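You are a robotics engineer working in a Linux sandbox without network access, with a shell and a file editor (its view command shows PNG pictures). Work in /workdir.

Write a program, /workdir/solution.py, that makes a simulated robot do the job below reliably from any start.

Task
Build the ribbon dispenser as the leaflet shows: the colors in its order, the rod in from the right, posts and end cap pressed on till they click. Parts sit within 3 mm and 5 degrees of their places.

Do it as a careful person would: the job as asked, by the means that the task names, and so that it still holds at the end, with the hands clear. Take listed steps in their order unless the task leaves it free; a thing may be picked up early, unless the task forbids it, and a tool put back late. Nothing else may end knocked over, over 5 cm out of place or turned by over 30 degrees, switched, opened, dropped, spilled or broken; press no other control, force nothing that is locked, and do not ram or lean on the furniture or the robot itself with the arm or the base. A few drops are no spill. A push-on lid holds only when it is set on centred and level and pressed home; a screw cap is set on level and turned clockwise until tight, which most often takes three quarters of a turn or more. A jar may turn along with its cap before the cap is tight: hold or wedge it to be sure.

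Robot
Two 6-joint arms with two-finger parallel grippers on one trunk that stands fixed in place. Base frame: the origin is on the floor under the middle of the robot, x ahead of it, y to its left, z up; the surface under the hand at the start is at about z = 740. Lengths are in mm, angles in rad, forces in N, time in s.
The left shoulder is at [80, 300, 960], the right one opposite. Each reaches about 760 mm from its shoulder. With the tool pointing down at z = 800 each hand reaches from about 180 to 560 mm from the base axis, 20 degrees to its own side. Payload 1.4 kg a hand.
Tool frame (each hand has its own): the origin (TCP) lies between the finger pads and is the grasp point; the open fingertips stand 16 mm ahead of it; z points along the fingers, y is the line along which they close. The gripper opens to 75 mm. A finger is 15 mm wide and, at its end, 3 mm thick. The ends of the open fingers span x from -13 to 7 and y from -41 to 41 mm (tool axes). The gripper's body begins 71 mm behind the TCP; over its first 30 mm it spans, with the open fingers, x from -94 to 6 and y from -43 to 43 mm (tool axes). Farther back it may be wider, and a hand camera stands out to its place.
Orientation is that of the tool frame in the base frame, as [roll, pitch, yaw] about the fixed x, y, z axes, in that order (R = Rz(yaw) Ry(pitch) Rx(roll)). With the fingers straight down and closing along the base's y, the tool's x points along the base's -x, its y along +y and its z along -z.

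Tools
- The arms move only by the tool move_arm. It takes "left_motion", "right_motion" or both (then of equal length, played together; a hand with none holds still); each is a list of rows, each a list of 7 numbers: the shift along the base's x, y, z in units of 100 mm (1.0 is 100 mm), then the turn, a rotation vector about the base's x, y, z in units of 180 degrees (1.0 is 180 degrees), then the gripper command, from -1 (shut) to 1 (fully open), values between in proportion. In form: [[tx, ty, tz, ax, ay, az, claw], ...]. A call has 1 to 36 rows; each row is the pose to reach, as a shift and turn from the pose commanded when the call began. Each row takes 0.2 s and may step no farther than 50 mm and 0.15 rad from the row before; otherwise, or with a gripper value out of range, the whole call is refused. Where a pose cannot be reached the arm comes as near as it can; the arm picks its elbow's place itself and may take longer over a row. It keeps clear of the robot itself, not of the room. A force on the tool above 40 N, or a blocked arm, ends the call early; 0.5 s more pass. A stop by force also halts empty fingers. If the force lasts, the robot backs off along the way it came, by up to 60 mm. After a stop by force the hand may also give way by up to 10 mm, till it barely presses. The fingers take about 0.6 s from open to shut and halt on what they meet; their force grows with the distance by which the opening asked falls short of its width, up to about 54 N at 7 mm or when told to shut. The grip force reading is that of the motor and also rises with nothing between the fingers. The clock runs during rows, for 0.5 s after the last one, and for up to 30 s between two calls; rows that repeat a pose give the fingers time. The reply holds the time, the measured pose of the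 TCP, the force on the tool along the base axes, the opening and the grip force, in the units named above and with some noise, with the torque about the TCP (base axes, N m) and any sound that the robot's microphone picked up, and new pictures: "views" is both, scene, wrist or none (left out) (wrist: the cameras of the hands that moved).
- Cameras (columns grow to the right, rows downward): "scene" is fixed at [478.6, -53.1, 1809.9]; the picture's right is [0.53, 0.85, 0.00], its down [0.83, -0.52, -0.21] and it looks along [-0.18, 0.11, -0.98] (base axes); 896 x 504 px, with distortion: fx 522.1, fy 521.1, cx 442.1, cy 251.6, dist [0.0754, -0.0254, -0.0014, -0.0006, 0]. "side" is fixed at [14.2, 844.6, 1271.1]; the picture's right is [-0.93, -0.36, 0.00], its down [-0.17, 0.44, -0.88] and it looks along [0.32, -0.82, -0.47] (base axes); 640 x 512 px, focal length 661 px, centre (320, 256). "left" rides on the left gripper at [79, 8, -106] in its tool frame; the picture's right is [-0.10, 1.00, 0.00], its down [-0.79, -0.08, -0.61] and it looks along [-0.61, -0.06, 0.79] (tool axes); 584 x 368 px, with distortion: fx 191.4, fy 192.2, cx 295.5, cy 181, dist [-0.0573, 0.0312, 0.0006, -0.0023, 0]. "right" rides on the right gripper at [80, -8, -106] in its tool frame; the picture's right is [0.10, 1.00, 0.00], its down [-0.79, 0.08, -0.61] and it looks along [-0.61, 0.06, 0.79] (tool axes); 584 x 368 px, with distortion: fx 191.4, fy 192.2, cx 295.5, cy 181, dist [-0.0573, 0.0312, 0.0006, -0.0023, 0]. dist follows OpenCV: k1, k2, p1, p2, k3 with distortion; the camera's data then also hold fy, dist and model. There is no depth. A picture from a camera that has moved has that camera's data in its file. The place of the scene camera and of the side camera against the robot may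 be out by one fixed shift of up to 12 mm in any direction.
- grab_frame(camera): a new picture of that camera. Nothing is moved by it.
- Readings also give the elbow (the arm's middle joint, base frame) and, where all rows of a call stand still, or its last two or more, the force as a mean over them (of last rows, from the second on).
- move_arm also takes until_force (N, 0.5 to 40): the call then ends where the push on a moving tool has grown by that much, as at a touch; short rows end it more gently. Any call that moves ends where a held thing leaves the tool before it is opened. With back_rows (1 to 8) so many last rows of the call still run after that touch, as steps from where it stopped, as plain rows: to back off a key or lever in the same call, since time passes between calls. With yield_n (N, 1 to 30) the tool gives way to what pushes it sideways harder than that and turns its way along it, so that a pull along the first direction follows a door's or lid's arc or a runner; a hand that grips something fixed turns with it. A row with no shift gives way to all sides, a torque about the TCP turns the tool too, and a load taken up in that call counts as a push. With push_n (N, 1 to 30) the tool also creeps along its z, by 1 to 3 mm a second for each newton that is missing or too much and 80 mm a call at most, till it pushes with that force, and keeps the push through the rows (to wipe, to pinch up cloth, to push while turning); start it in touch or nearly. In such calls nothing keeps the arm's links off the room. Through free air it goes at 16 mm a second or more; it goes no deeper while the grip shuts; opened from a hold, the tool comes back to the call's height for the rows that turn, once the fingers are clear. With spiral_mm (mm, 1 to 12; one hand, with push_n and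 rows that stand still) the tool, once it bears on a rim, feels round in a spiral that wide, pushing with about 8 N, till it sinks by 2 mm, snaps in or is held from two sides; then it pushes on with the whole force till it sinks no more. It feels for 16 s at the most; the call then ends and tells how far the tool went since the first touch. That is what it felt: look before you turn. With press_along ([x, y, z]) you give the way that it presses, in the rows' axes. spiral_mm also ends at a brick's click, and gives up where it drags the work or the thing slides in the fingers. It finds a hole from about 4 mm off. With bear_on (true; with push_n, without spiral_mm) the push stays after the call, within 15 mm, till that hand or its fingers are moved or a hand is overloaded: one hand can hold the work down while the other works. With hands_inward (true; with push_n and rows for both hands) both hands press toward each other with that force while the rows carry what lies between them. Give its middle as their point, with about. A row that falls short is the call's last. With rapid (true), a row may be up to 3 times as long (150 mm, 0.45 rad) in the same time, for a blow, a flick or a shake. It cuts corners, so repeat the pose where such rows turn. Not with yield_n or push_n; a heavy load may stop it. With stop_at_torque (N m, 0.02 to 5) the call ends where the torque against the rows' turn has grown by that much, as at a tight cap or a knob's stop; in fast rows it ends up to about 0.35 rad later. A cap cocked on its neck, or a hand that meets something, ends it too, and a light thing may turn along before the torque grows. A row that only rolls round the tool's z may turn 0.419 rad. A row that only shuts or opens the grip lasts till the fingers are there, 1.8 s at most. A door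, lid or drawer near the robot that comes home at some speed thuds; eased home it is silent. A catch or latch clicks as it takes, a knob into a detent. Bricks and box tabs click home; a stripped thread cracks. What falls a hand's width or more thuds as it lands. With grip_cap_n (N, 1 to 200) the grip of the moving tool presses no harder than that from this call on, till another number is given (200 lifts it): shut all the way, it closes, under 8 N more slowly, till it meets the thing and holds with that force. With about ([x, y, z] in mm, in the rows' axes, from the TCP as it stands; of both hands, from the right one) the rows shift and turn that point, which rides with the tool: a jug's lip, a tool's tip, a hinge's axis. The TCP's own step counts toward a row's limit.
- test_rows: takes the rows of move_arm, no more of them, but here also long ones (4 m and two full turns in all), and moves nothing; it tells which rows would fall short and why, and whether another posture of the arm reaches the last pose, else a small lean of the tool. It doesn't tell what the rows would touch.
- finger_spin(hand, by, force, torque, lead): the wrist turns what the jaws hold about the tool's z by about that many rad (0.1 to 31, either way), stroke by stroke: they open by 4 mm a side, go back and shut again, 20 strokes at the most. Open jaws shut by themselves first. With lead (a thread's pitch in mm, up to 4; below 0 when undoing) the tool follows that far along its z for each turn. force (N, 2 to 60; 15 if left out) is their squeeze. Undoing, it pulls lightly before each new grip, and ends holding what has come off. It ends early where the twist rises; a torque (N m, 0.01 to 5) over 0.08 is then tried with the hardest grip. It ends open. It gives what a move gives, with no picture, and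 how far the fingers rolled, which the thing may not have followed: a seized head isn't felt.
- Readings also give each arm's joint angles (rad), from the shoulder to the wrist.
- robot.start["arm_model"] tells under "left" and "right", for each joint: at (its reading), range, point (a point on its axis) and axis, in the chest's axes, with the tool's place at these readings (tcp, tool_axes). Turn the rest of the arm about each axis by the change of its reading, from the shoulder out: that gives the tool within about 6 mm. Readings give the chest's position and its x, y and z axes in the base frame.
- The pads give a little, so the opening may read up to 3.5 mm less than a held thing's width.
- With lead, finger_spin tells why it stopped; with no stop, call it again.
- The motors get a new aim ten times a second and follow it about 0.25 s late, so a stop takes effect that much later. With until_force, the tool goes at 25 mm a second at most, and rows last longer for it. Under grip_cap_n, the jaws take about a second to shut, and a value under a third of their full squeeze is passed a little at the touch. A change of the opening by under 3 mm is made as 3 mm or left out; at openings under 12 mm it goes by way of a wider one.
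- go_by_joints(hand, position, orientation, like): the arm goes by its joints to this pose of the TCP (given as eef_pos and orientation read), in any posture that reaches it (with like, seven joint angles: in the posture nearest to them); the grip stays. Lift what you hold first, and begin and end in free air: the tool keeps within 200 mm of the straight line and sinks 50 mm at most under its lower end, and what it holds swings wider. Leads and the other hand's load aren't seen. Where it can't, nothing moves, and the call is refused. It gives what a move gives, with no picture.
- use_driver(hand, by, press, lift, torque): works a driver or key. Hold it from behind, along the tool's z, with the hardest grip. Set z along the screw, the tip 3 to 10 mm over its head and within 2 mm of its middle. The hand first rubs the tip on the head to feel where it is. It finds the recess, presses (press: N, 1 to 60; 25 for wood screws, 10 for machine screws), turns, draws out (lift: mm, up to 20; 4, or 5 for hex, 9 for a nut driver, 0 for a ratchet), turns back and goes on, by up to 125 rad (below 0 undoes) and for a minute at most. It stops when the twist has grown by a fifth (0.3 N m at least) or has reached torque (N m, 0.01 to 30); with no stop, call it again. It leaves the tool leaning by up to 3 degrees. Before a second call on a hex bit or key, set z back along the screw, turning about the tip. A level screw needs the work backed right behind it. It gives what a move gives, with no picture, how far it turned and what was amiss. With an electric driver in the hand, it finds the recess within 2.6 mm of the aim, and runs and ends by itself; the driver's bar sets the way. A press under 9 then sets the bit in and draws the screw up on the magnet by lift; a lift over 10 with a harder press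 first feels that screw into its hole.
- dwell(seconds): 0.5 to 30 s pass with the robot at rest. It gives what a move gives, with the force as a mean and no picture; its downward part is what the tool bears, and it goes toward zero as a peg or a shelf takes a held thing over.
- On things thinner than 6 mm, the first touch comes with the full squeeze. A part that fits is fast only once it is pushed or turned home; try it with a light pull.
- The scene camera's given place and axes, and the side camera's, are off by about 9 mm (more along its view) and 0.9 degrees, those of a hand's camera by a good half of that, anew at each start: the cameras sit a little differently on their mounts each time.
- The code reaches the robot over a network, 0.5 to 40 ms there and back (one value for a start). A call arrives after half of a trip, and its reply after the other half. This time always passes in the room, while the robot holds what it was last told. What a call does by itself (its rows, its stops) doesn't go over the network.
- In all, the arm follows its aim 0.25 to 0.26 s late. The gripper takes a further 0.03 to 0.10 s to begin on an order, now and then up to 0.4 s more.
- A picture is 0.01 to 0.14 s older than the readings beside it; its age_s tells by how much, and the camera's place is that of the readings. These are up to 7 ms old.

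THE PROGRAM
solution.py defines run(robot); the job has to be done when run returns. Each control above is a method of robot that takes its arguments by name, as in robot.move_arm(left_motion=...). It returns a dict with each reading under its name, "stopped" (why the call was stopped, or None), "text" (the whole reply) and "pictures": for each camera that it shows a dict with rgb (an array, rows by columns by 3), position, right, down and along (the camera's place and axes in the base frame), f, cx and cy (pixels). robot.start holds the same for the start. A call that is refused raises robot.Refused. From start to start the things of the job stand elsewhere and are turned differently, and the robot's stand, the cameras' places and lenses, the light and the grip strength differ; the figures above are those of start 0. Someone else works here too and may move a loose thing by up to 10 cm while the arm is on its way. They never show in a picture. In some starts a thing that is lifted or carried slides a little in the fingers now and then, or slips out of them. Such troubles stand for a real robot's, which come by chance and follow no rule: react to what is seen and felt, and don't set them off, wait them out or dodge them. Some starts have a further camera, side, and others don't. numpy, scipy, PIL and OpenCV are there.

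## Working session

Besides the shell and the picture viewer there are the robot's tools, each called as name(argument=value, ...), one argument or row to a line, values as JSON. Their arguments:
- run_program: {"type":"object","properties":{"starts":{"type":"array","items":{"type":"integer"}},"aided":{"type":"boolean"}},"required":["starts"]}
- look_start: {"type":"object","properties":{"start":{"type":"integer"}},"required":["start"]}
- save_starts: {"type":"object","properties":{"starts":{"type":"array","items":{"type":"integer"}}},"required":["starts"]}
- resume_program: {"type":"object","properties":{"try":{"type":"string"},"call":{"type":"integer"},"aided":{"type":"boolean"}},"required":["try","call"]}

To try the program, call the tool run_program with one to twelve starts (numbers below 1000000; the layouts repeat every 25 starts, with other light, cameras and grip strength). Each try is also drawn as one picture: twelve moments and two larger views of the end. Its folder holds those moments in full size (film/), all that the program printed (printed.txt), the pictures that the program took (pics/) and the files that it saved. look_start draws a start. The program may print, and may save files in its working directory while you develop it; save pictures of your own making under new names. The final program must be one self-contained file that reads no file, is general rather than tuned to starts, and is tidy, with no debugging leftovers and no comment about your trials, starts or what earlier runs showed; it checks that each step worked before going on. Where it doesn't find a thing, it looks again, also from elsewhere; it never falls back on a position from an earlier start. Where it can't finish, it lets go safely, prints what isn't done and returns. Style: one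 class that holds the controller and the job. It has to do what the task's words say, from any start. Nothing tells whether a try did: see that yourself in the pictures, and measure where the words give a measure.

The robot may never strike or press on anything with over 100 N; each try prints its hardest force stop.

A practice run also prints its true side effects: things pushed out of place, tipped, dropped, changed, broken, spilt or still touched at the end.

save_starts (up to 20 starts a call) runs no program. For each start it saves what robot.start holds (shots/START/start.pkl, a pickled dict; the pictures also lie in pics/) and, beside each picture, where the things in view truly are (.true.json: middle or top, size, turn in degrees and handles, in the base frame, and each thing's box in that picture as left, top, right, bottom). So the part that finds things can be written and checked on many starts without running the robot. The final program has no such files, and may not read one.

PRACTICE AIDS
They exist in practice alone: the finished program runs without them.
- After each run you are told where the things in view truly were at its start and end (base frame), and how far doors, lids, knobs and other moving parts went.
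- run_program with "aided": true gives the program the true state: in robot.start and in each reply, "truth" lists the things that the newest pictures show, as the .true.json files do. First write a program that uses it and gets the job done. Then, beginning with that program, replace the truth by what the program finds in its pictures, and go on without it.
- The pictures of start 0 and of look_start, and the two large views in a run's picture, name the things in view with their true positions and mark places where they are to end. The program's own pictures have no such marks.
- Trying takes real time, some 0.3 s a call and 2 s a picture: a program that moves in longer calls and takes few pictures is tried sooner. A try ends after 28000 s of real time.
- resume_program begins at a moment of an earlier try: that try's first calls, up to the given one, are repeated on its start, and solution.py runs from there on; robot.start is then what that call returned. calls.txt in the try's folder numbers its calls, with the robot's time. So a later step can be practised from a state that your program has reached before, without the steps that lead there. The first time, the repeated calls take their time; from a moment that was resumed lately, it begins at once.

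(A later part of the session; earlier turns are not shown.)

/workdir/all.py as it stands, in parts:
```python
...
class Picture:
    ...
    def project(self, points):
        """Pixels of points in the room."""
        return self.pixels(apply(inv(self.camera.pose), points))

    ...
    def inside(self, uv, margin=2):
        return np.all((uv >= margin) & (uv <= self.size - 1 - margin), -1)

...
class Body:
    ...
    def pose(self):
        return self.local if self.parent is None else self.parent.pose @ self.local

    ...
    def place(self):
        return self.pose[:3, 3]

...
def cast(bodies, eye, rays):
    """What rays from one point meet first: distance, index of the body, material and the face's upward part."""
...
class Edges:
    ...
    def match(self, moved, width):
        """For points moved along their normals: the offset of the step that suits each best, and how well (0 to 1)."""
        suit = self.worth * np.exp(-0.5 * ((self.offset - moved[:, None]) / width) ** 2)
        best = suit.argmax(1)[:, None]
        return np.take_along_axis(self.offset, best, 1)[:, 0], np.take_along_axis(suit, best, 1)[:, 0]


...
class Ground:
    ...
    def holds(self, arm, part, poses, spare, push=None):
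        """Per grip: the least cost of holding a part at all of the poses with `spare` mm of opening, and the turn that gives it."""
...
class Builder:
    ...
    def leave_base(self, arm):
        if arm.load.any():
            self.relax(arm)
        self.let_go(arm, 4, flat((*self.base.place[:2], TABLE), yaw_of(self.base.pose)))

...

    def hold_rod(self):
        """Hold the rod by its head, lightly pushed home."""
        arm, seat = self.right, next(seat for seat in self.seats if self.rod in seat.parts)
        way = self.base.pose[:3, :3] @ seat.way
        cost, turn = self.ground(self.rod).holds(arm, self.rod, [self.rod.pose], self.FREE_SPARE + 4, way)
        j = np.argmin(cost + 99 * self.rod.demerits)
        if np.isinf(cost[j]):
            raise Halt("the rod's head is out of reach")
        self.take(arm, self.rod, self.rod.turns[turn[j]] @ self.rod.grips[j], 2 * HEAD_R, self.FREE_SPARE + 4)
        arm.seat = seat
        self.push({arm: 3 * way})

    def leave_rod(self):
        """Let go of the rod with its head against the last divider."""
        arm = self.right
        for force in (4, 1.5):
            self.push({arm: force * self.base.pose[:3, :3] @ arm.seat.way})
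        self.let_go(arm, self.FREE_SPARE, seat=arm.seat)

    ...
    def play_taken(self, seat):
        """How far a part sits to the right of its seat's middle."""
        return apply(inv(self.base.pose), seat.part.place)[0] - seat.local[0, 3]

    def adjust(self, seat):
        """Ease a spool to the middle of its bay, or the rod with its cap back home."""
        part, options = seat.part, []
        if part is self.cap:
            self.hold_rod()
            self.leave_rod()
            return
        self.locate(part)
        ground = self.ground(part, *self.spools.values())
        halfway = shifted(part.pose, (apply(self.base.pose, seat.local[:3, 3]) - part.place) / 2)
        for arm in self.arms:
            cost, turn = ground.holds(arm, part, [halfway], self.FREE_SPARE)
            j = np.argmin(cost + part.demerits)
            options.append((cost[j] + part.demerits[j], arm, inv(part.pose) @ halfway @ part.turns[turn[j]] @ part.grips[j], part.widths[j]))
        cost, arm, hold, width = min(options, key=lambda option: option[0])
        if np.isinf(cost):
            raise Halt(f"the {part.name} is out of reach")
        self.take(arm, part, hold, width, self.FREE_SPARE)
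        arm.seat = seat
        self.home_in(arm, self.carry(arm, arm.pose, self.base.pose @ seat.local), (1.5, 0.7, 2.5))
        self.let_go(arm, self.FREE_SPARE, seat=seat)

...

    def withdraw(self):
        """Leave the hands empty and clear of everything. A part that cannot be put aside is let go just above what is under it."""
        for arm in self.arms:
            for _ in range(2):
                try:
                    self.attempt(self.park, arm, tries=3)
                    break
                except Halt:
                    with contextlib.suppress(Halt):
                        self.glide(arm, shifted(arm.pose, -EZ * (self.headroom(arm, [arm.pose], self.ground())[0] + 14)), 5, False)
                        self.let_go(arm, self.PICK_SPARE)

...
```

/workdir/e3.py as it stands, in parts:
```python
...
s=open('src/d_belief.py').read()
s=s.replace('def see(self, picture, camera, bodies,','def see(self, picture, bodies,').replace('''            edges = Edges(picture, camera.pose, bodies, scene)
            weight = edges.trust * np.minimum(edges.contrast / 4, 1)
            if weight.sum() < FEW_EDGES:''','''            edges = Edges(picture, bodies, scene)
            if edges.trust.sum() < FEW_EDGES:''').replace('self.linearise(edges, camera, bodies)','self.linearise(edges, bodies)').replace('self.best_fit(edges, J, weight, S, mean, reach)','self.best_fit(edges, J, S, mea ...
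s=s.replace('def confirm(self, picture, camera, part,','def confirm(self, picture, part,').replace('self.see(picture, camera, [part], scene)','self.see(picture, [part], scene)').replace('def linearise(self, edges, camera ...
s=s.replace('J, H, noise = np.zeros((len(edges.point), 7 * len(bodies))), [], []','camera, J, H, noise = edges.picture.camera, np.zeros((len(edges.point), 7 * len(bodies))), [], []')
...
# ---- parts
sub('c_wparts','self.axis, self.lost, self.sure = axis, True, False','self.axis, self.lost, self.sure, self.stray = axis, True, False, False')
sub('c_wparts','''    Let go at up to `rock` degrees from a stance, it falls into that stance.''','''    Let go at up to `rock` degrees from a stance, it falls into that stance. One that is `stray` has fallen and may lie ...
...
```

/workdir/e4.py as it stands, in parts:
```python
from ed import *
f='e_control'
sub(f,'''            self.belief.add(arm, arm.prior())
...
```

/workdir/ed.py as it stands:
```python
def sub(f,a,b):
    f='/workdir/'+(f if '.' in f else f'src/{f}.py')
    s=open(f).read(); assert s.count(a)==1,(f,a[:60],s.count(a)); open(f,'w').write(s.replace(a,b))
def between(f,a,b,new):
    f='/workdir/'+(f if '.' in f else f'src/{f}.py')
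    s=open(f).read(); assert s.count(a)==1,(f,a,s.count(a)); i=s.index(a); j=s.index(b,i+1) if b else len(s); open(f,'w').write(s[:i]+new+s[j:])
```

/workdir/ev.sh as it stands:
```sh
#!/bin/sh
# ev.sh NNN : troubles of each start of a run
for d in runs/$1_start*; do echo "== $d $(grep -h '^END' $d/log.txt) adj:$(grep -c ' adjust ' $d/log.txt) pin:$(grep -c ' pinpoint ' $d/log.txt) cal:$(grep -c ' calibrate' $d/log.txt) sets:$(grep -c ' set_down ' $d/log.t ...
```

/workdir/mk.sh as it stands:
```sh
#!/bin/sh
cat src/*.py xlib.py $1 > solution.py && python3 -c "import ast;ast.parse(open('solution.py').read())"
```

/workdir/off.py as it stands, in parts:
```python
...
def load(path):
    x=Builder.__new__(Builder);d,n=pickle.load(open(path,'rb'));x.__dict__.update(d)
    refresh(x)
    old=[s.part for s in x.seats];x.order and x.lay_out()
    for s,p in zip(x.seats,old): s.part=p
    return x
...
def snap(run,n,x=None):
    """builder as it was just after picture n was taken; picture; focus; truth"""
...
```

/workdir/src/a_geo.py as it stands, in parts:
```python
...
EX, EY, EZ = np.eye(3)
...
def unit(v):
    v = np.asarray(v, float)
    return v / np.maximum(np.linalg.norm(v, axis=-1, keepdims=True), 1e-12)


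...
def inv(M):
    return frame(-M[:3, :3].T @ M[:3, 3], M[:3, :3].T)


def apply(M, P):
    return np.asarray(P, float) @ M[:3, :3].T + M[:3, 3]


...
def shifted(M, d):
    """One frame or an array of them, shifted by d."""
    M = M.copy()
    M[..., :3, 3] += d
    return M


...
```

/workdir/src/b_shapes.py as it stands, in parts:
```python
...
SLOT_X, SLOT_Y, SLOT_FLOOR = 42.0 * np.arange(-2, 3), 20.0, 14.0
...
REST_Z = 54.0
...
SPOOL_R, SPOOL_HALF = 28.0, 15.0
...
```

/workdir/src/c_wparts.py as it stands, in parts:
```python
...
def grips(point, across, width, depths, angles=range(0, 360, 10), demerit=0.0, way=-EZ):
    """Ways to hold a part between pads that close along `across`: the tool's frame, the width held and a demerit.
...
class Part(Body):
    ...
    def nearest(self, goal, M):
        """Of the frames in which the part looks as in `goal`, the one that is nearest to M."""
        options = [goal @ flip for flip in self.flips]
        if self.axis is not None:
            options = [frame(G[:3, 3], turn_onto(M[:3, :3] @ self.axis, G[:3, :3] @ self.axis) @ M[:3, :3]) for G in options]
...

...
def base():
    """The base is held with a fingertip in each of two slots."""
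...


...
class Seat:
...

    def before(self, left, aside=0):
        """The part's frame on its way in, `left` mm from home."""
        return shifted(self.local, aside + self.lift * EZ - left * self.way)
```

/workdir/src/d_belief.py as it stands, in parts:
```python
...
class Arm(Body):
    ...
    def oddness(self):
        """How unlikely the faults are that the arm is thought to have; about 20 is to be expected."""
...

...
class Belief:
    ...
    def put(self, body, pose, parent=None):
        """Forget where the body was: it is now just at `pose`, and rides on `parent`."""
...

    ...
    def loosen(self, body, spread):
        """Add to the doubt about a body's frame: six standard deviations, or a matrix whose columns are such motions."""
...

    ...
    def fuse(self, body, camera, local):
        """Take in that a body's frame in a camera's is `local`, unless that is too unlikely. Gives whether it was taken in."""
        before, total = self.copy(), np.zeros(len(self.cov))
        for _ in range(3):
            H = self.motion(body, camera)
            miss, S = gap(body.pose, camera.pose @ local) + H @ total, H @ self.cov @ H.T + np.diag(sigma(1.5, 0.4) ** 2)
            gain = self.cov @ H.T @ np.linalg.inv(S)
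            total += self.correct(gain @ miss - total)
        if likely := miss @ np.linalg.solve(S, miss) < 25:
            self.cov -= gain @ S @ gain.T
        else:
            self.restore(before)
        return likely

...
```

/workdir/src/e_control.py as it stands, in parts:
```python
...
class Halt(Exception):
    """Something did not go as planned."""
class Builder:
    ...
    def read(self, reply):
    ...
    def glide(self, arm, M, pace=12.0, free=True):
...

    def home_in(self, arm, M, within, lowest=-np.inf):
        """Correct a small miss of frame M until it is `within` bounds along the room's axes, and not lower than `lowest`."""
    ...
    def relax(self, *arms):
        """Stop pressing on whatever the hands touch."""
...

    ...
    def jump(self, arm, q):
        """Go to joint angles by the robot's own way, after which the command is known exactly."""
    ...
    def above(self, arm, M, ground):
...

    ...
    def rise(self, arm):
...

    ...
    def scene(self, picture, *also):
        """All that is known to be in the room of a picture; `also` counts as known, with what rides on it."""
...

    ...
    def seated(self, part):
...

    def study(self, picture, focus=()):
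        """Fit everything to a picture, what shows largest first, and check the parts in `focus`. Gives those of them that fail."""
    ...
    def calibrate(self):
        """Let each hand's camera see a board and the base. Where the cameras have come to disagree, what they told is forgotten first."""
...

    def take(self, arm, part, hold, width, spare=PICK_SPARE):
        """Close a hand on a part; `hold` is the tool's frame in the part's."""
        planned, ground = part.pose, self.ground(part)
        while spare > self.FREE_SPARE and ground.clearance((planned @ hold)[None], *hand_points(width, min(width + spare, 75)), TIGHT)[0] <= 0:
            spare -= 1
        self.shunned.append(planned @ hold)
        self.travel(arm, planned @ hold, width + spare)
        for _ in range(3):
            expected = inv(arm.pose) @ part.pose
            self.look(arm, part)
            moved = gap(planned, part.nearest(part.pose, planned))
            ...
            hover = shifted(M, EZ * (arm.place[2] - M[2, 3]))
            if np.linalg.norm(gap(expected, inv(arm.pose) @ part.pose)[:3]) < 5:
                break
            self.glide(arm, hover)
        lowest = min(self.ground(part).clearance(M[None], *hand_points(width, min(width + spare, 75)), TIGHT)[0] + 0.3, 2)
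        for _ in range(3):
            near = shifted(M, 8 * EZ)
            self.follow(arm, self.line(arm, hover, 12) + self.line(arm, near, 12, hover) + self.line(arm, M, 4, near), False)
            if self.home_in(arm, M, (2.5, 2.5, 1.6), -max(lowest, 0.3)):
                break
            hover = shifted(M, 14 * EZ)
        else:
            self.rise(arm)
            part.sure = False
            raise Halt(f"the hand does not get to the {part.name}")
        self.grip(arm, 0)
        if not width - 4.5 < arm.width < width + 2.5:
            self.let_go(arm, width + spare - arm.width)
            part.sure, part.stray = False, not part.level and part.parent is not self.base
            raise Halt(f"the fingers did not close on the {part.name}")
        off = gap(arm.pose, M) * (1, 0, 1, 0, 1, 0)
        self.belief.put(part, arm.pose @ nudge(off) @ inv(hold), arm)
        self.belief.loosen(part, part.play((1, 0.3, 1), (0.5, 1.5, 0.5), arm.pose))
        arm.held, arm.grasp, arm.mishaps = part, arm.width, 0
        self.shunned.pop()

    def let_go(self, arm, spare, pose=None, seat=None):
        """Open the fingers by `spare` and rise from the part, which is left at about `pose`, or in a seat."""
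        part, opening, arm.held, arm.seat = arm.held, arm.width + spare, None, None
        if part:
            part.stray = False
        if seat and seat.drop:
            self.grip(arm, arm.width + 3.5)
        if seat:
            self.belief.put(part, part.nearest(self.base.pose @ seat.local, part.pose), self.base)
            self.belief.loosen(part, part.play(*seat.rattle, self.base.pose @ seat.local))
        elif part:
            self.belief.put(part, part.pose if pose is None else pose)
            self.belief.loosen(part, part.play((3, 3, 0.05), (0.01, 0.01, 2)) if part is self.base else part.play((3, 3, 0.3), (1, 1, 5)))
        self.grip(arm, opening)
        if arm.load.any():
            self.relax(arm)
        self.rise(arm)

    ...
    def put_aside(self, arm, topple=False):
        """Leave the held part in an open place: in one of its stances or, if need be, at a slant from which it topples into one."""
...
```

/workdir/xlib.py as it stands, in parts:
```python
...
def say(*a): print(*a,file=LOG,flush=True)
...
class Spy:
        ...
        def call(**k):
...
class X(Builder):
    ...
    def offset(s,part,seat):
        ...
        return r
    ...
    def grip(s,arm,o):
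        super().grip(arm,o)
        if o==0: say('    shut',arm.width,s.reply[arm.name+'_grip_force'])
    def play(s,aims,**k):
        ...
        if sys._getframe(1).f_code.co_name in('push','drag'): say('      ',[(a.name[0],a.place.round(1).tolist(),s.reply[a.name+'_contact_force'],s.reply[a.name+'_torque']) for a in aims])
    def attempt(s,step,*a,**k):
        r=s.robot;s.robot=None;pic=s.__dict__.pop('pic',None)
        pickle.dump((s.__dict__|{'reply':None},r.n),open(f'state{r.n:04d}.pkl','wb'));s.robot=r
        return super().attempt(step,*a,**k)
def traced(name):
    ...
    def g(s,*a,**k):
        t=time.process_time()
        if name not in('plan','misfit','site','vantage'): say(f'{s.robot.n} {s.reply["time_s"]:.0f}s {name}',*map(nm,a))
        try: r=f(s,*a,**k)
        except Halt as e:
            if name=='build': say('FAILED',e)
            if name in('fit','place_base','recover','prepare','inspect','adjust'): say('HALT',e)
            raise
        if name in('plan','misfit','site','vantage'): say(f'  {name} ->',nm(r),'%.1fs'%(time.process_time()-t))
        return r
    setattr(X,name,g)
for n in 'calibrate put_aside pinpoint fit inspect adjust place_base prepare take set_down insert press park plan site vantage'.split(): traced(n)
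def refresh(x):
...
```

View /workdir/start0/pics/000_scene.png

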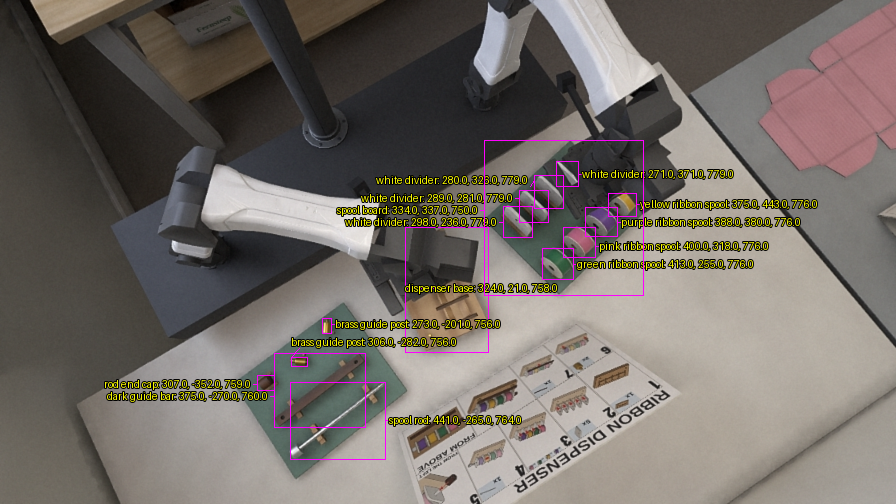

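```bash
cd /workdir && ls; grep -h "misfit rod\|misfit end" runs/027_start24/log.txt | tail -2;  grep -A8 "press left end" runs/027_start24/log.txt | cut -c1-200; grep -n -B2 -A12 "heard" runs/027_start24/log.txt | sed -n 1,16p | cut -c1-200; ls runs/027_start24 | grep -v "snap\|state\|^v" 
```

```text
all.py
armfit.py
armfit2.py
ba.py
crop.py
dev.py
devv.py
e1.py
e2.py
e3.py
e4.py
ed.py
ev.sh
explib.py
geofit.py
kin.py
lg.sh
mk.sh
mont.py
off.py
pics
resume.txt
runs
shots
solution.py
src
src_025
src_old
start0
t1.py
t10.py
t11.py
t12.py
t13.py
t14.py
t15.py
t16.py
t17.py
t18.py
t19.py
t2.py
t20.py
t21.py
t22.py
t23.py
t24.py
t25.py
t26.py
t27.py
t28.py
t29.py
t3.py
t30.py
t31.py
t32.py
t33.py
t34.py
t35.py
t36.py
t37.py
t38.py
t39.py
t4.py
t5.py
t6.py
t7.py
t8.py
t9.py
tmp
tr.py
x1.py
x2.py
x3.py
x4.py
x5.py
x6.py
x7.py
x8.py
xlib.py
zoom.py
    misfit rod [-0.2  0.1  0. ] [ 0. -0.  0.] doubt [1.4 0.5 0.3 0.  0.2 0.2]
    misfit end cap [ 1.3 -0.7 -0.1] [-0.  -0.1 -0.1] doubt [0.6 0.5 0.5 0.  0.7 0.7]
280 476s press left end cap
       [('l', [421.1, 117.8, 800.1], [-0.1, 5.5, 1.0], [0.02, -0.01, 0.02]), ('r', [419.3, -94.4, 798.3], [-0.4, -5.0, 0.4], [0.0, 0.0, -0.08])]
       [('l', [420.6, 117.0, 800.6], [0.0, 9.3, -0.2], [0.03, -0.03, 0.01]), ('r', [419.3, -93.2, 798.5], [-0.3, -8.3, 0.7], [-0.05, -0.05, -0.09])]
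       [('l', [421.5, 116.0, 800.8], [0.4, 13.3, 0.0], [0.08, 0.01, -0.01]), ('r', [419.7, -92.3, 799.2], [1.0, -12.5, 0.3], [-0.1, -0.01, -0.02])]
        truth rod end cap [420, 111, 795] -179.0 89
   ! 284 heard: snap
       [('l', [420.9, 114.4, 801.6], [0.3, 16.2, 0.3], [0.04, -0.04, 0.05]), ('r', [420.2, -91.5, 799.6], [-0.3, -13.9, -0.5], [-0.09, -0.01, -0.2])]
       [('l', [420.8, 116.5, 800.5], [-0.3, 2.6, 0.5], [-0.1, 0.01, 0.0]), ('r', [419.8, -93.1, 797.7], [1.1, -3.0, 0.8], [-0.01, 0.03, -0.05])]
        truth purple ribbon spool [420, -52, 794] -5.0 92
334-       [('l', [421.5, 116.0, 800.8], [0.4, 13.3, 0.0], [0.08, 0.01, -0.01]), ('r', [419.7, -92.3, 799.2], [1.0, -12.5, 0.3], [-0.1, -0.01, -0.02])]
335-        truth rod end cap [420, 111, 795] -179.0 89
336:   ! 284 heard: snap
337-       [('l', [420.9, 114.4, 801.6], [0.3, 16.2, 0.3], [0.04, -0.04, 0.05]), ('r', [420.2, -91.5, 799.6], [-0.3, -13.9, -0.5], [-0.09, -0.01, -0.2])]
338-       [('l', [420.8, 116.5, 800.5], [-0.3, 2.6, 0.5], [-0.1, 0.01, 0.0]), ('r', [419.8, -93.1, 797.7], [1.1, -3.0, 0.8], [-0.01, 0.03, -0.05])]
339-        truth purple ribbon spool [420, -52, 794] -5.0 92
340-       [('r', [419.4, -92.6, 798.3], [-0.4, -2.9, 0.6], [-0.06, -0.02, -0.03])]
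341-       [('r', [419.0, -93.2, 797.8], [0.6, -2.1, -0.6], [-0.05, 0.01, -0.03])]
342-        truth rod end cap [420, 109, 794] 180.0 90
343-292 494s fit post
344-292 494s prepare post post
345-  plan -> (right <-3 -1 4|yaw 20 lean 19 side 0> 16 <352 89 785|yaw 79 lean 20 side 0> None) 0.2s
346-292 494s take right post <-3 -1 4|yaw 20 lean 19 side 0> 16 16
347-    v71 r [post] base8 rod 9 purp7 yell7 gree6 rod5 post9 post9 bar9 divi7 divi8 divi9 
348-    shut 14.4 58.8
--
calls.txt
film
film.png
log.txt
pics
printed.txt
solution.py
```

```bash
cd /workdir; cat > t40.py <<'E'
import pickle,glob,re,numpy as np
for f in sorted(glob.glob('runs/02[3457]_start*/log.txt')):
    run=f.split('/')[1];L=open(f).read();i=L.rfind('insert right rod')
    if i<0: continue
    out=[];last={}
    for l in L[i:].split('\n'):
        m=re.match(r'\d+ \d+s (fit end|press left end|fit post|fit bar|inspect|adjust \w+)',l)
        if m: out.append(m[1].replace(' ','')[:7]+':')
        m=re.match(r'\s+v(\d+) \w \[',l)
        if m and out:
            T=pickle.load(open(f'runs/{run}/snap{int(m[1]):03d}.pkl','rb'))[3] or []
            g=lambda n:[np.array(t['centre']) for t in T if t['name']==n]
            b=[t for t in T if t['name']=='dispenser base'];r=g('spool rod')
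            if b and r:
                a=np.radians(b[0]['yaw']);ex=np.array([np.cos(a),np.sin(a),0]);d=g('white divider')
                c=np.array(b[0]['centre'])@ex;c=np.mean([c]+[(v@ex-c+21)%42-21+c for v in d]);s='%.1f'%(r[0]@ex-c)
                if s!=last.get(0): out.append(s);last[0]=s
    print(run[1:].ljust(11),re.sub(r'(\w+: )+(\w+:)',r'\2',' '.join(out)))
E
python3 t40.py
```

```text
23_start1   fitend: 1.0 -0.7 -1.3 pressle: -1.7 fitpost: -0.8 inspect:
23_start17  fitend: 0.8 -0.8 pressle: -1.0 fitpost: -0.9 -1.2 fitpost: -0.3 inspect:
23_start19  fitend: 5.0 fitend:
23_start8   fitend: 0.8 -1.4 -1.6 pressle: -1.8 fitpost: -0.8 fitpost: -0.9 inspect:
24_start11  
24_start14  fitend: 2.6 -1.1 -1.2 fitpost: 0.6 0.5 inspect: 0.6
24_start19  fitend: 1.8 -1.2 fitpost: -0.4 fitpost: -0.6 -0.7 fitbar: -0.1 inspect: 0.1
24_start20  fitend: 3.9 fitend: 0.6 fitend: 0.3 -1.6 fitpost: -0.7 inspect: -0.2
24_start34  fitend: -0.7 -1.2 fitpost: -0.7 fitpost: -0.5 inspect:
24_start6   fitend: 1.8 -0.7 fitpost: 0.3 fitbar: 0.1 inspect:
25_start11  fitend: -0.7 -1.4 -1.5 fitend: -0.2 -1.0 -1.2 pressle: 0.1 fitend: -0.0 fitpost: -1.5 inspect: -0.8
25_start13  fitend: 1.2 fitend: -0.8 fitpost: 0.3 0.2 inspect:
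25_start15  fitend: 1.0 -0.1 fitpost: -0.2 fitpost: -0.4 fitbar: 0.3 inspect:
25_start2   fitend: 0.4 -2.1 fitpost: -1.2 fitbar: -0.2 -0.4 inspect:
25_start5   fitend: -1.4 -2.2 fitpost: 0.3 inspect:
25_start9   fitend: -0.0 -2.3 -1.5 -1.3 -2.5 -1.7 fitpost: -1.5 fitpost: -1.7 fitbar: -0.8 fitbar:
27_start16  fitend: 1.4 2.4 -1.3 fitpost: -1.5 fitpost: 0.2 fitbar: 0.4 inspect: -0.6
27_start18  fitend: 0.4 -1.8 -1.3 fitpost: 0.1 inspect:
27_start21  fitend: 2.3 2.8 fitpost: 0.1 adjustp: 0.3 adjuste:
27_start22  fitend: 1.0 -0.8 -0.2 fitpost: -0.8 fitpost: 0.8 fitbar: -0.2 inspect:
27_start23  fitend: 1.4 -0.8 fitpost: -1.1 fitpost: 0.4 fitbar: 0.5 inspect:
27_start24  fitend: 0.5 -1.4 fitpost: 0.3 fitbar: 1.3 inspect:
```

```bash
cd /workdir && for r in 026_start0 026_start3 026_start4 026_start7 026_start10 026_start12 027_start16 027_start18 027_start21 027_start22 027_start23 027_start24; do echo $r $(grep -h "misfit .* spool\|misfit rod\|misfit end" runs/$r/log.txt | tail -6 | sed 's/.*misfit [a-z ]*\[ *\([-0-9.]*\).*/\1/') "|" $(grep -h " adjust " runs/$r/log.txt | cut -d' ' -f4); done
```

```text
026_start0 0.1 -1.2 0.1 -1.6 -0.6 -0.2 |
026_start3 0.2 0. 1.1 1.4 -0.6 1.4 | purple pink
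026_start4 -1.1 0.3 -0.3 -0.6 0.8 0.8 |
026_start7 -0.6 0. -1.2 -0.7 0.9 0.2 |
026_start10 -1.7 -1.7 -0.7 -1.8 -1.9 -0.6 | pink pink
026_start12 -0.6 -1. -0.6 -0.7 0.2 0.8 | purple
027_start16 0.8 -1.2 -0.3 -0.7 -0.6 -0. | green
027_start18 -0.3 0.8 0.3 1.7 1.6 0.9 | green
027_start21 -0.7 1.2 0.8 0. -0. 1.6 | pink pink yellow purple yellow end
027_start22 -0.7 -0.4 0.2 -0.6 -0. 0.7 |
027_start23 0.8 -0.4 -0.9 -1.3 0. 1. |
027_start24 0. 0.8 -1.2 -1.7 -0.2 1.3 |
```

```bash
cd /workdir && cat > e1.py <<'E'
from ed import *
sub('e_control','''    def take(self, arm, part, hold, width, spare=PICK_SPARE):
        """Close a hand on a part; `hold` is the tool's frame in the part's."""
''','''    def reach(self, arm, part, hold, width, spare):
        """Bring the open fingers round a part; `hold` is the tool's frame in the part's. Gives the frame aimed at."""
''')
sub('e_control','''            if self.home_in(arm, M, (2.5, 2.5, 1.6), -max(lowest, 0.3)):
                break
            hover = shifted(M, 14 * EZ)
        else:
            self.rise(arm)
            part.sure = False
            raise Halt(f"the hand does not get to the {part.name}")
        self.grip(arm, 0)
        if not width - 4.5 < arm.width < width + 2.5:
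            self.let_go(arm, width + spare - arm.width)
''','''            if self.home_in(arm, M, (2.5, 2.5, 1.6), -max(lowest, 0.3)):
                return M
            hover = shifted(M, 14 * EZ)
        self.rise(arm)
        part.sure = self.seated(part)
        raise Halt(f"the hand does not get to the {part.name}")

    def take(self, arm, part, hold, width, spare=PICK_SPARE):
        """Close a hand on a part, and check the width between the fingers."""
        M = self.reach(arm, part, hold, width, spare)
        opening = arm.opening
        self.grip(arm, 0)
        if not width - 4.5 < arm.width < width + 2.5:
            self.let_go(arm, opening - arm.width)
''')
sub('e_control','''        if seat:
            self.belief.put(part, part.nearest(self.base.pose @ seat.local, part.pose), self.base)
            self.belief.loosen(part, part.play(*seat.rattle, self.base.pose @ seat.local))
        elif part:''','''        if seat:
            self.settle(part, seat)
        elif part:''')
sub('e_control','''    def let_go(self''','''    def settle(self, part, seat):
        """Expect a part in its seat."""
        self.belief.put(part, part.nearest(self.base.pose @ seat.local, part.pose), self.base)
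        self.belief.loosen(part, part.play(*seat.rattle, self.base.pose @ seat.local))

    def let_go(self''')
between('f_job','    def adjust(self, seat):','    def attempt(','''    def centre(self, seat):
        """Ease a spool to the middle of its bay: the fingertips feel for the dividers' tops, then close just short of holding it."""
        part, options, across = seat.part, [], self.base.pose[:3, 0]
        ground, halfway = self.ground(*self.spools.values()), shifted(part.pose, -across * self.play_taken(seat) / 2)
        for arm in self.arms:
            cost, turn = ground.holds(arm, part, [halfway], self.FREE_SPARE)
            j = np.argmin(cost + part.demerits)
            options.append((cost[j] + part.demerits[j], arm, inv(part.pose) @ halfway @ part.turns[turn[j]] @ part.grips[j]))
        cost, arm, hold = min(options, key=lambda option: option[0])
        if np.isinf(cost):
            raise Halt(f"the {part.name} is out of reach")
        M = self.reach(arm, part, hold, 2 * SPOOL_HALF, self.FREE_SPARE)
        self.glide(arm, shifted(M, -5.5 * EZ), 2, False)
        M = shifted(M, across * (across @ (apply(self.base.pose, seat.local[:3, 3]) - M[:3, 3])) + EZ * (arm.place[2] + 1.8 - M[2, 3]))
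        self.glide(arm, M, 1, False)
        self.home_in(arm, M, (2.5, 0.7, 1.0))
        self.grip(arm, 2 * SPOOL_HALF + 1)
        self.settle(part, seat)
        self.let_go(arm, self.FREE_SPARE)

    def push_rod_home(self):
        self.hold_rod()
        self.leave_rod()

    def recover(self, patience):
        """After a mishap: get the hands into free air. They put down what they hold once it has seen more mishaps than `patience`."""
        if any(arm.held for arm in self.arms):
            self.call("dwell", seconds=0.5)
        for arm in filter(self.emptied, self.arms):
            part, seat, arm.held, arm.seat = arm.held, arm.seat, None, None
            if seat and seat.holds():
                self.settle(part, seat)
            else:
                self.belief.put(part, part.pose)
                part.lost, part.sure, part.stray = True, False, not part.level
        for arm in self.arms:
            part, seat = arm.held, arm.seat
            if seat or arm.load.any():
                self.relax(arm)
            if part is self.base:
                self.leave_base(arm)
            elif seat and seat.holds():
                self.let_go(arm, self.FREE_SPARE, seat=seat)
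            elif seat:
                out = max(seat.gates[0] + 15 - self.offset(part, seat)[0], 5) * self.base.pose[:3, :3] @ -seat.way
                self.glide(arm, shifted(arm.pose, out), 8, False)
                arm.seat = None
            if arm.astray:
                self.glide(arm, shifted(self.above(arm, arm.pose, self.ground()), 15 * EZ), 10, False)
                self.jump(arm, arm.q)
        for arm in self.arms:
            arm.mishaps += 1
            if arm.held and (arm.mishaps > patience or self.confused):
                arm.mishaps = 0
                self.put_aside(arm)
        if self.confused and self.seats:
            self.calibrate()

''')
sub('f_job','''        if arm.load.any():
            self.relax(arm)
        self.let_go(arm, 4, flat''','''        self.let_go(arm, 4, flat''')
between('f_job','''        for _ in range(3):
            self.attempt(self.inspect)''','    def withdraw','''        self.tidy()

    def tidy(self):
        """The spools and the rod have play along the rod: bring each near the middle of its place."""
        for _ in range(3):
            self.attempt(self.inspect)
            loose = [seat for seat in self.seats if seat.drop and abs(self.play_taken(seat)) > 1.9]
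            for seat in loose:
                with contextlib.suppress(Halt):
                    self.attempt(self.centre, seat, tries=2)
            if not loose:
                break
        if self.play_taken(self.seat_of(self.cap)) > 0.3:
            with contextlib.suppress(Halt):
                self.attempt(self.push_rod_home, tries=2)

''')
sub('f_job','self.right, next(seat for seat in self.seats if self.rod in seat.parts)','self.right, self.seat_of(self.rod)')
sub('f_job','    def hold_rod(self):','''    def seat_of(self, part):
        return next(seat for seat in self.seats if part in seat.parts)

    def hold_rod(self):''')
sub('c_wparts','''    def before(self, left''','''    def holds(self):
        return bool(self.part or self.clicked)

    def before(self, left''')
sub('xlib.py',"fit inspect adjust place_base","fit inspect centre push_rod_home place_base")
sub('xlib.py',"'inspect','adjust')","'inspect','centre','push_rod_home')")
sub('xlib.py',"        if o==0: say(","        if o==31: say('    centre',arm.width,arm.place,s.reply[arm.name+'_contact_force'])\n        if o==0: say(")
E
python3 e1.py && sed -i "s/' adjust '/' centre '/" ev.sh && ./mk.sh && ls runs/027_start21/state03[5-9]* && echo /workdir/runs/027_start21/state0366.pkl > resume.txt
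```

```text
runs/027_start21/state0350.pkl
runs/027_start21/state0366.pkl
runs/027_start21/state0372.pkl
runs/027_start21/state0390.pkl
```

resume_program(
  try="027_start21",
  call=366,
  aided=true,
)

```text
start 21: the program ran to its end; ended at 887 s after 103 calls; force stops 0; side effects: none; picture: runs/028_start21/film.png
truly, at the start (base frame, mm): dispenser base middle [399.0, -51.0, 758.0], turned -99.0 degrees; white divider middle [267.0, 356.0, 779.0], turned -91.0 degrees; white divider middle [266.0, 310.0, 779.0], turned -91.0 degrees; white divider middle [265.0, 264.0, 779.0], turned -91.0 degrees; white divider middle [264.0, 218.0, 779.0], turned -91.0 degrees; white divider middle [263.0, 172.0, 779.0], turned -91.0 degrees; pink ribbon spool middle [380.0, 230.0, 776.0], turned -1.0 degrees; green ribbon spool middle [379.0, 166.0, 776.0], turned -1.0 degrees; yellow ribbon spool middle [383.0, 358.0, 776.0], turned -1.0 degrees; purple ribbon spool middle [381.0, 294.0, 776.0], turned -1.0 degrees; spool rod middle [428.0, -318.0, 764.0], turned -177.0 degrees; dark guide bar middle [363.0, -321.0, 760.0], turned -87.0 degrees; rod end cap middle [292.0, -400.0, 759.0], turned 3.0 degrees; brass guide post middle [249.0, -243.0, 756.0], turned -162.0 degrees; brass guide post middle [302.0, -284.0, 756.0], turned -27.0 degrees; spool board middle [320.0, 263.0, 750.0], turned -91.0 degrees
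truly, at the end (base frame, mm): dispenser base middle [398.0, -11.0, 758.0], turned -91.0 degrees; white divider middle [417.0, -96.0, 785.0], turned -91.0 degrees; white divider middle [418.0, -54.0, 785.0], turned -91.0 degrees; white divider middle [418.0, -11.0, 785.0], turned -91.0 degrees; white divider middle [419.0, 30.0, 785.0], turned -91.0 degrees; white divider middle [419.0, 73.0, 785.0], turned -91.0 degrees; pink ribbon spool middle [419.0, 51.0, 794.0], turned -1.0 degrees; green ribbon spool middle [419.0, 8.0, 794.0], turned -1.0 degrees; yellow ribbon spool middle [418.0, -34.0, 794.0], turned -1.0 degrees; purple ribbon spool middle [418.0, -73.0, 794.0], turned -1.0 degrees; spool rod middle [418.0, -12.0, 794.0], turned 179.0 degrees; dark guide bar middle [350.0, -10.0, 791.0], turned 89.0 degrees; rod end cap middle [418.0, 89.0, 794.0], turned 0.0 degrees; brass guide post middle [349.0, -94.0, 781.0], turned -64.0 degrees; brass guide post middle [352.0, 74.0, 781.0], turned -20.0 degrees; rod board middle [357.0, -321.0, 752.0], turned -87.0 degrees
The dispenser is built.
```

```bash
cd /workdir && grep -v "misfit divider\|vantage\| park " runs/028_start21/log.txt | cut -c1-170 | head -70
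```

```text
resumed /workdir/runs/027_start21/state0366.pkl
366 680s build
366 680s inspect
        truth rod board [357, -321, 752] -87.0 0
    v84 l [base,divi,divi,divi,divi,divi,pink,gree,yell,purp,rod,end ,post,post,bar] base8 base8 rod 9 pink7 pink7 gree7 gree7 yell6 yell6 purp7 purp8 bar7 bar7 end 6 end
    v85 r [base,divi,divi,divi,divi,divi,pink,gree,yell,purp,rod,end ,post,post,bar] base9 spoo9 rod 9 purp8 yell8 yell8 gree8 gree8 pink8 rod5 rod5 bar8 divi9 divi9 end 
372 701s centre pink spool
    v86 l [pink] base8 spoo10 rod 9 pink8 pink8 gree8 yell7 purp7 rod8 bar6 end 6 divi7 divi8 divi9 divi8 divi7 
        truth pink ribbon spool [419, 51, 794] -9.0 92
    centre 30.6 [417.8  51.5 830.2] [0.7, -0.8, 0.0]
384 723s centre yellow spool
    v87 l [yell] base8 rod 9 gree8 yell7 yell7 purp7 pink8 bar8 divi8 divi8 divi6 divi10 
        truth yellow ribbon spool [417, -30, 794] -1.0 90
HALT the hand does not get to the yellow spool
390 736s centre yellow spool
    v88 l [yell] base9 rod 9 gree8 yell6 yell7 purp7 pink8 bar8 divi8 divi7 divi7 divi8 
   ! 396 stopped in row 5 (left hand): the held thing left the tool; the commanded pose is now the measured one
HALT stopped in row 5 (left hand): the held thing left the tool; the commanded pose is now the measured one
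398 747s centre purple spool
    v89 r [purp] base9 rod 9 spoo9 purp8 yell8 gree8 pink7 rod4 bar6 divi8 divi8 end 8 divi9 divi9 divi4 
    centre 30.9 [418.  -76.1 832. ] [1.4, 0.5, -0.1]
411 770s inspect
    v90 l [base,divi,divi,divi,divi,divi,pink,gree,yell,purp,rod,end ,post,post,bar] spoo9 base8 gree8 pink7 pink8 yell9 end 8 end 7 divi8 divi8 divi9 divi9 purp7 purp7 b
    v91 r [base,divi,divi,divi,divi,divi,pink,gree,yell,purp,rod,end ,post,post,bar] base6 base7 rod 9 yell8 yell8 purp8 gree9 pink8 rod7 rod7 divi8 divi9 divi7 divi9 div
416 782s centre yellow spool
    v92 l [yell] base9 rod 9 gree8 yell7 yell7 purp7 pink9 divi8 bar8 divi7 divi7 divi9 
HALT the hand does not get to the yellow spool
423 800s centre yellow spool
    v93 l [yell] base8 rod 9 gree8 yell7 yell7 purp7 pink8 divi8 bar8 divi8 divi6 divi10 
HALT the hand does not get to the yellow spool
430 809s inspect
    v94 l [base,divi,divi,divi,divi,divi,pink,gree,yell,purp,rod,end ,post,post,bar] base8 base7 rod 9 spoo9 pink8 gree8 gree8 yell6 yell7 purp7 purp8 bar6 bar7 end 8 pos
    v95 r [base,divi,divi,divi,divi,divi,pink,gree,yell,purp,rod,end ,post,post,bar] base8 spoo9 rod 9 purp8 purp8 yell8 yell8 gree8 pink8 pink8 rod4 rod4 bar6 bar6 divi8
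436 823s centre yellow spool
    v96 l [yell] base9 rod 9 gree8 yell7 yell7 purp7 pink8 divi8 bar8 divi8 divi7 divi9 
   ! 442 stopped in row 5 (left hand): the held thing left the tool; the commanded pose is now the measured one
HALT stopped in row 5 (left hand): the held thing left the tool; the commanded pose is now the measured one
444 842s centre yellow spool
    v97 r [yell] base8 spoo10 rod 9 yell8 purp8 gree8 pink8 rod7 bar7 end 9 divi8 divi8 divi9 divi9 divi9 
        truth yellow ribbon spool [418, -34, 794] -1.0 90
    centre 30.9 [414.8 -34.3 832.4] [0.3, 0.3, -0.3]
458 866s push_rod_home
458 866s take right rod <103 0 7|yaw 0 lean -29 side 0> 22.0 13
    v98 r [rod] base9 rod 10 purp7 yell8 gree8 rod5 rod4 bar8 post10 divi9 divi9 divi8 divi8 
    shut 20.4 58.5
        truth spool rod [418, -10, 795] 175.0 89
        truth rod end cap [419, 91, 797] 4.0 89
       [('r', [416.9, -112.8, 801.3], [0.0, -0.1, 0.5], [-0.06, -0.03, 0.0])]
       [('r', [416.6, -112.2, 801.0], [-1.0, -1.1, 1.2], [-0.11, 0.01, 0.0])]
       [('r', [416.4, -112.6, 800.8], [-0.5, -1.4, 0.9], [-0.06, 0.0, -0.04])]
        truth rod end cap [418, 89, 794] 0.0 90
    misfit pink spool [ 0.8 -0.1 -0.7] [ 0.  -0.6  0.1] doubt [0.2 0.2 0.2 0.  0.4 0.3]
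    misfit green spool [ 1.5  0.3 -0.5] [-0.  -0.4  0.2] doubt [0.2 0.2 0.2 0.  0.3 0.3]
    misfit yellow spool [ 1.   0.3 -0.1] [-0.   0.9 -0.3] doubt [0.4 0.3 0.3 0.  0.6 0.5]
    misfit purple spool [-1.5  0.6 -0.1] [-0.   0.7 -0.4] doubt [0.2 0.2 0.2 0.  0.3 0.3]
    misfit rod [0. 0. 0.] [0. 0. 0.] doubt [3.  0.4 0.2 0.  0.2 0.2]
    misfit end cap [ 1.5 -0.3 -0.2] [ 0.  -0.8 -0.2] doubt [0.6 0.4 0.6 0.  0.9 0.9]
    misfit post [-0.2 -0.2 -0.1] [-0.   0.2  0. ] doubt [0.3 0.4 1.3 1.  0.9 0. ]
    misfit post [ 0.1 -0.1  0.3] [-0.1 -0.  -0. ] doubt [0.4 0.4 1.4 1.  1.  0. ]
    misfit bar [-0.4 -0.5 -0.2] [ 0.7 -0.   0.1] doubt [0.2 0.2 0.3 0.4 0.2 0.1]
    misfit pink spool [ 0.8 -0.1 -0.7] [ 0.  -0.6  0.1] doubt [0.2 0.2 0.2 0.  0.4 0.3]
    misfit green spool [ 1.5  0.3 -0.5] [-0.  -0.4  0.2] doubt [0.2 0.2 0.2 0.  0.3 0.3]
    misfit yellow spool [ 1.   0.3 -0.1] [-0.   0.9 -0.3] doubt [0.4 0.3 0.3 0.  0.6 0.5]
    misfit purple spool [-1.5  0.6 -0.1] [-0.   0.7 -0.4] doubt [0.2 0.2 0.2 0.  0.3 0.3]
    misfit rod [0. 0. 0.] [0. 0. 0.] doubt [3.  0.4 0.2 0.  0.2 0.2]
    misfit end cap [ 1.5 -0.3 -0.2] [ 0.  -0.8 -0.2] doubt [0.6 0.4 0.6 0.  0.9 0.9]
    misfit post [-0.2 -0.2 -0.1] [-0.   0.2  0. ] doubt [0.3 0.4 1.3 1.  0.9 0. ]
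    misfit post [ 0.1 -0.1  0.3] [-0.1 -0.  -0. ] doubt [0.4 0.4 1.4 1.  1.  0. ]
    misfit bar [-0.4 -0.5 -0.2] [ 0.7 -0.   0.1] doubt [0.2 0.2 0.3 0.4 0.2 0.1]
END 14 98 pictures, cpu 12 odd [42, 7]
```

```bash
cd /workdir && rm -f tmp/a.png; python3 - <<'E'
from off import *
import glob
best=[]
for run in ('028_start21','027_start24','027_start22','027_start18','027_start16','027_start23'):
    for f in sorted(glob.glob(f'runs/{run}/snap*.pkl'))[-14:]:
        n=int(f[-7:-4]);x,p,focus,T=snap(run,n)
        if not x.seats[9].part or any(a.held is x.rod for a in x.arms): continue
        P=apply(x.base.pose,(88,SLOT_Y,REST_Z+8));s=unit(P-p.camera.place);uv=p.project(P[None])[0]
        d=np.linalg.norm(P-p.camera.place);a=s@x.base.pose[:3,0]
        if p.inside(uv,45) and -0.35<a<0.03:
            if cast([b for b in x.scene(p) if b is not x.rod],p.camera.place,s[None])[0][0]>d-2: best.append((d+300*abs(a),run,n,a,d))
ims=[]
for _,run,n,a,d in sorted(best)[:3]:
    x,p,focus,T=snap(run,n);x.study(p);P=apply(x.base.pose,(88,SLOT_Y,REST_Z+8));uv=p.project(P[None])[0].astype(int)
    im=cv2.resize(p.rgb[uv[1]-30:uv[1]+30,uv[0]-30:uv[0]+30,::-1].astype(np.uint8),None,fx=7,fy=7,interpolation=cv2.INTER_CUBIC)
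    for X in (81,87,105):
        q=(p.project(apply(x.base.pose,[(X,SLOT_Y,REST_Z+11)]))[0]-uv+30.5)*7;cv2.circle(im,tuple(q.astype(int)),2,(0,0,255),-1)
    ims.append(im);print(run,n,a,d,[t['centre'] for t in T if t['name'] in('spool rod','dispenser base')])
cv2.imwrite('tmp/a.png',np.hstack(ims))
E
```

```text
028_start21 98 -0.011323167221642574 187.55413799014016 [[398.0, -11.0, 758.0], [418.0, -12.0, 794.0]]
027_start23 85 0.0210192683641807 193.7247572316536 [[391.0, 39.0, 758.0], [409.0, 39.0, 794.0]]
028_start21 95 -0.037146912644074784 189.50351578141473 [[398.0, -11.0, 758.0], [419.0, -12.0, 794.0]]
```

View /workdir/tmp/a.png

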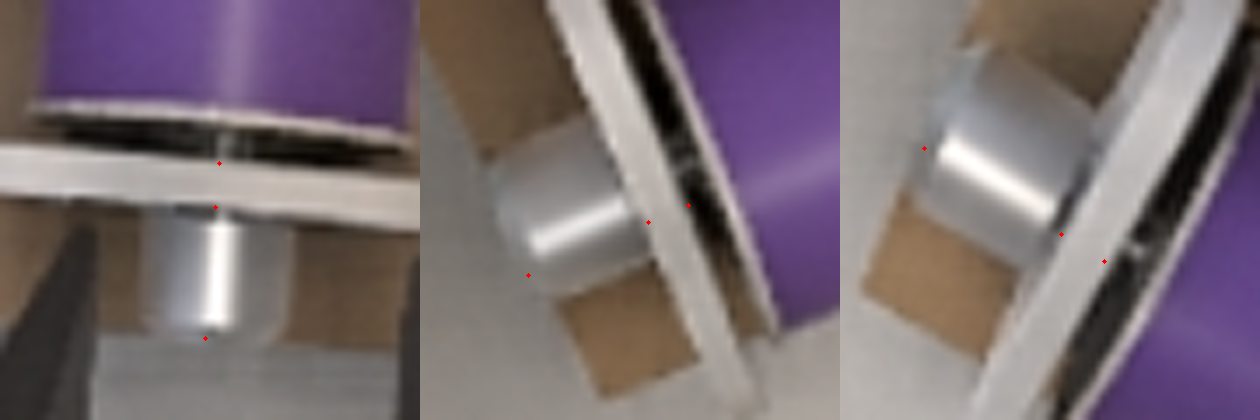

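```bash
cd /workdir && sed -i 's/self.seat_of(self.cap)) > 0.3/self.seat_of(self.cap)) > 1.7/' src/f_job.py && sed -n 14,34p runs/028_start21/calls.txt | cut -c1-200; python3 - <<'E'
from off import *
import glob
for f in sorted(glob.glob('runs/027_start21/snap*.pkl')):
    n=int(f[-7:-4]);x,p,focus,T=snap('027_start21',n)
    if p.camera is x.left.camera and n%2==0: print(n,round(x.left.oddness()),(x.left.faults[:6]*1000).round(),(x.left.faults[6:12]*1000).round(1),x.left.faults[12:15].round(1),x.left.camera.local[:3,3].round(1))
E
```

```text
14 49.9 s move_arm
15 49.9 s grab_frame
16 51.9 s move_arm
17 53.0 s move_arm
18 54.0 s move_arm
19 55.2 s move_arm
20 56.1 s move_arm
21 56.8 s move_arm
22 57.9 s move_arm
23 58.8 s move_arm
24 59.5 s move_arm
25 60.7 s move_arm
26 62.0 s move_arm
27 63.5 s move_arm
28 63.5 s grab_frame
29 69.0 s move_arm
30 69.0 s grab_frame
31 71.2 s move_arm
32 72.3 s move_arm
33 73.8 s move_arm
34 78.0 s move_arm
4 0 [ 0.  5. -1.  8.  0.  0.] [ 0.   0.7  0.4  8.7 15.   0. ] [ 1.9  0.2 -1.5] [  78.8    7.7 -107.8]
8 33 [-13.  13. -11. -27.  53.  98.] [ 0.   0.2  0.   8.6 14.9 -0. ] [-11.7  -8.5  -2.6] [  78.8    8.3 -107.7]
10 39 [-12.  13. -15. -25.  52. 101.] [ 0.   0.5 -0.3  8.5 14.6  0. ] [-12.3  -8.6  -2.7] [  78.6    8.  -107.9]
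12 41 [-13.  13. -15. -25.  53. 100.] [ 0.   0.6 -0.4  8.6 14.6  0. ] [-12.3  -8.5  -2.7] [  78.7    7.9 -108. ]
14 41 [-13.  14. -13. -27.  54.  98.] [ 0.   0.5 -0.3  9.  14.5  0. ] [-12.1  -8.5  -1.9] [  78.8    8.1 -107.9]
16 42 [-12.  12. -12. -28.  54.  99.] [ 0.   0.5 -0.3  8.5 14.7  0. ] [-12.   -8.6  -1.9] [  78.7    8.  -107.9]
18 40 [-12.  10. -11. -28.  53.  99.] [ 0.   0.6 -0.2  8.4 14.8  0. ] [-11.9  -8.7  -1.9] [  78.7    8.  -108. ]
20 41 [-12.   9. -10. -30.  53.  99.] [ 0.   0.7 -0.2  8.  14.9  0. ] [-11.7  -8.8  -1.5] [  78.7    8.  -108. ]
22 41 [-13.   8. -10. -30.  54.  99.] [ 0.   0.7 -0.2  8.2 15.   0. ] [-11.7  -8.7  -1.6] [  78.7    8.  -108. ]
24 42 [-12.   7.  -9. -31.  54.  99.] [ 0.   0.7 -0.1  7.9 15.   0. ] [-11.6  -8.8  -1.3] [  78.6    8.  -108. ]
26 42 [-13.   7.  -9. -30.  54.  99.] [ 0.   0.7 -0.2  7.2 15.1 -0. ] [-11.4  -8.7  -1.5] [  78.6    7.9 -108. ]
28 42 [-12.   7.  -9. -31.  54. 100.] [ 0.   0.7 -0.2  6.9 15.1 -0. ] [-11.5  -8.7  -1.5] [  78.6    7.9 -107.9]
30 41 [-12.   6.  -8. -31.  54. 100.] [ 0.   0.7 -0.1  7.2 15.1 -0. ] [-11.4  -8.8  -1.4] [  78.6    7.9 -107.9]
32 41 [-12.   7.  -8. -32.  53. 100.] [ 0.   0.7 -0.   7.2 15.1 -0. ] [-11.5  -8.8  -1.4] [  78.5    7.9 -107.9]
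34 40 [-12.   6.  -8. -32.  53. 100.] [ 0.   0.7  0.   7.4 15.2 -0. ] [-11.5  -8.8  -1.3] [  78.5    7.8 -107.9]
36 40 [-12.   7.  -8. -32.  53. 100.] [ 0.   0.7  0.   7.5 15.1 -0. ] [-11.5  -8.8  -1.2] [  78.5    7.8 -107.9]
38 40 [-12.   7.  -9. -33.  52. 101.] [ 0.   0.6  0.1  7.7 15.1 -0. ] [-11.6  -8.8  -1.2] [  78.5    7.7 -107.9]
40 40 [-12.   7.  -8. -33.  53. 101.] [ 0.   0.6 -0.1  7.4 15.4 -0. ] [-11.7  -8.8  -1.2] [  78.4    7.7 -107.9]
42 39 [-12.   7.  -8. -33.  53. 101.] [ 0.   0.6 -0.1  7.3 15.4 -0. ] [-11.7  -8.8  -1.2] [  78.4    7.7 -107.9]
44 42 [-12.   8.  -7. -34.  52. 101.] [ 0.   0.6 -0.1  7.  16.3 -0. ] [-11.8  -8.7  -1. ] [  78.4    7.7 -107.9]
66 40 [-13.   8.  -8. -35.  53. 101.] [ 0.   0.6 -0.1  7.9 13.2 -0. ] [-12.4  -8.3  -0.7] [  78.1    7.7 -107.8]
68 44 [-13.   9.  -7. -36.  52. 102.] [ 0.   0.6 -0.1  7.7 11.8  0. ] [-12.4  -8.2  -0.6] [  78.1    7.6 -107.8]
70 42 [-13.   7.  -5. -37.  53. 101.] [ 0.   0.7 -0.4  9.1 10.9  0. ] [-12.   -8.2  -0.3] [  78.2    7.6 -107.8]
84 45 [-14.   7.  -8. -37.  53. 102.] [ 0.   0.7  0.3  8.3 10.   0. ] [-11.9  -8.2  -0.1] [  78.2    7.6 -107.7]
86 44 [-13.   8.  -7. -37.  53. 102.] [ 0.   0.7  0.2  8.1 10.4  0. ] [-11.9  -8.2  -0.1] [  78.3    7.5 -107.7]
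88 44 [-13.   8.  -8. -36.  53. 102.] [ 0.   0.6  0.1  8.  10.3  0. ] [-11.9  -8.2  -0.2] [  78.3    7.6 -107.7]
94 44 [-13.   8.  -8. -36.  53. 102.] [ 0.   0.6  0.2  7.9 10.3  0. ] [-11.9  -8.2  -0.1] [  78.3    7.6 -107.7]
```

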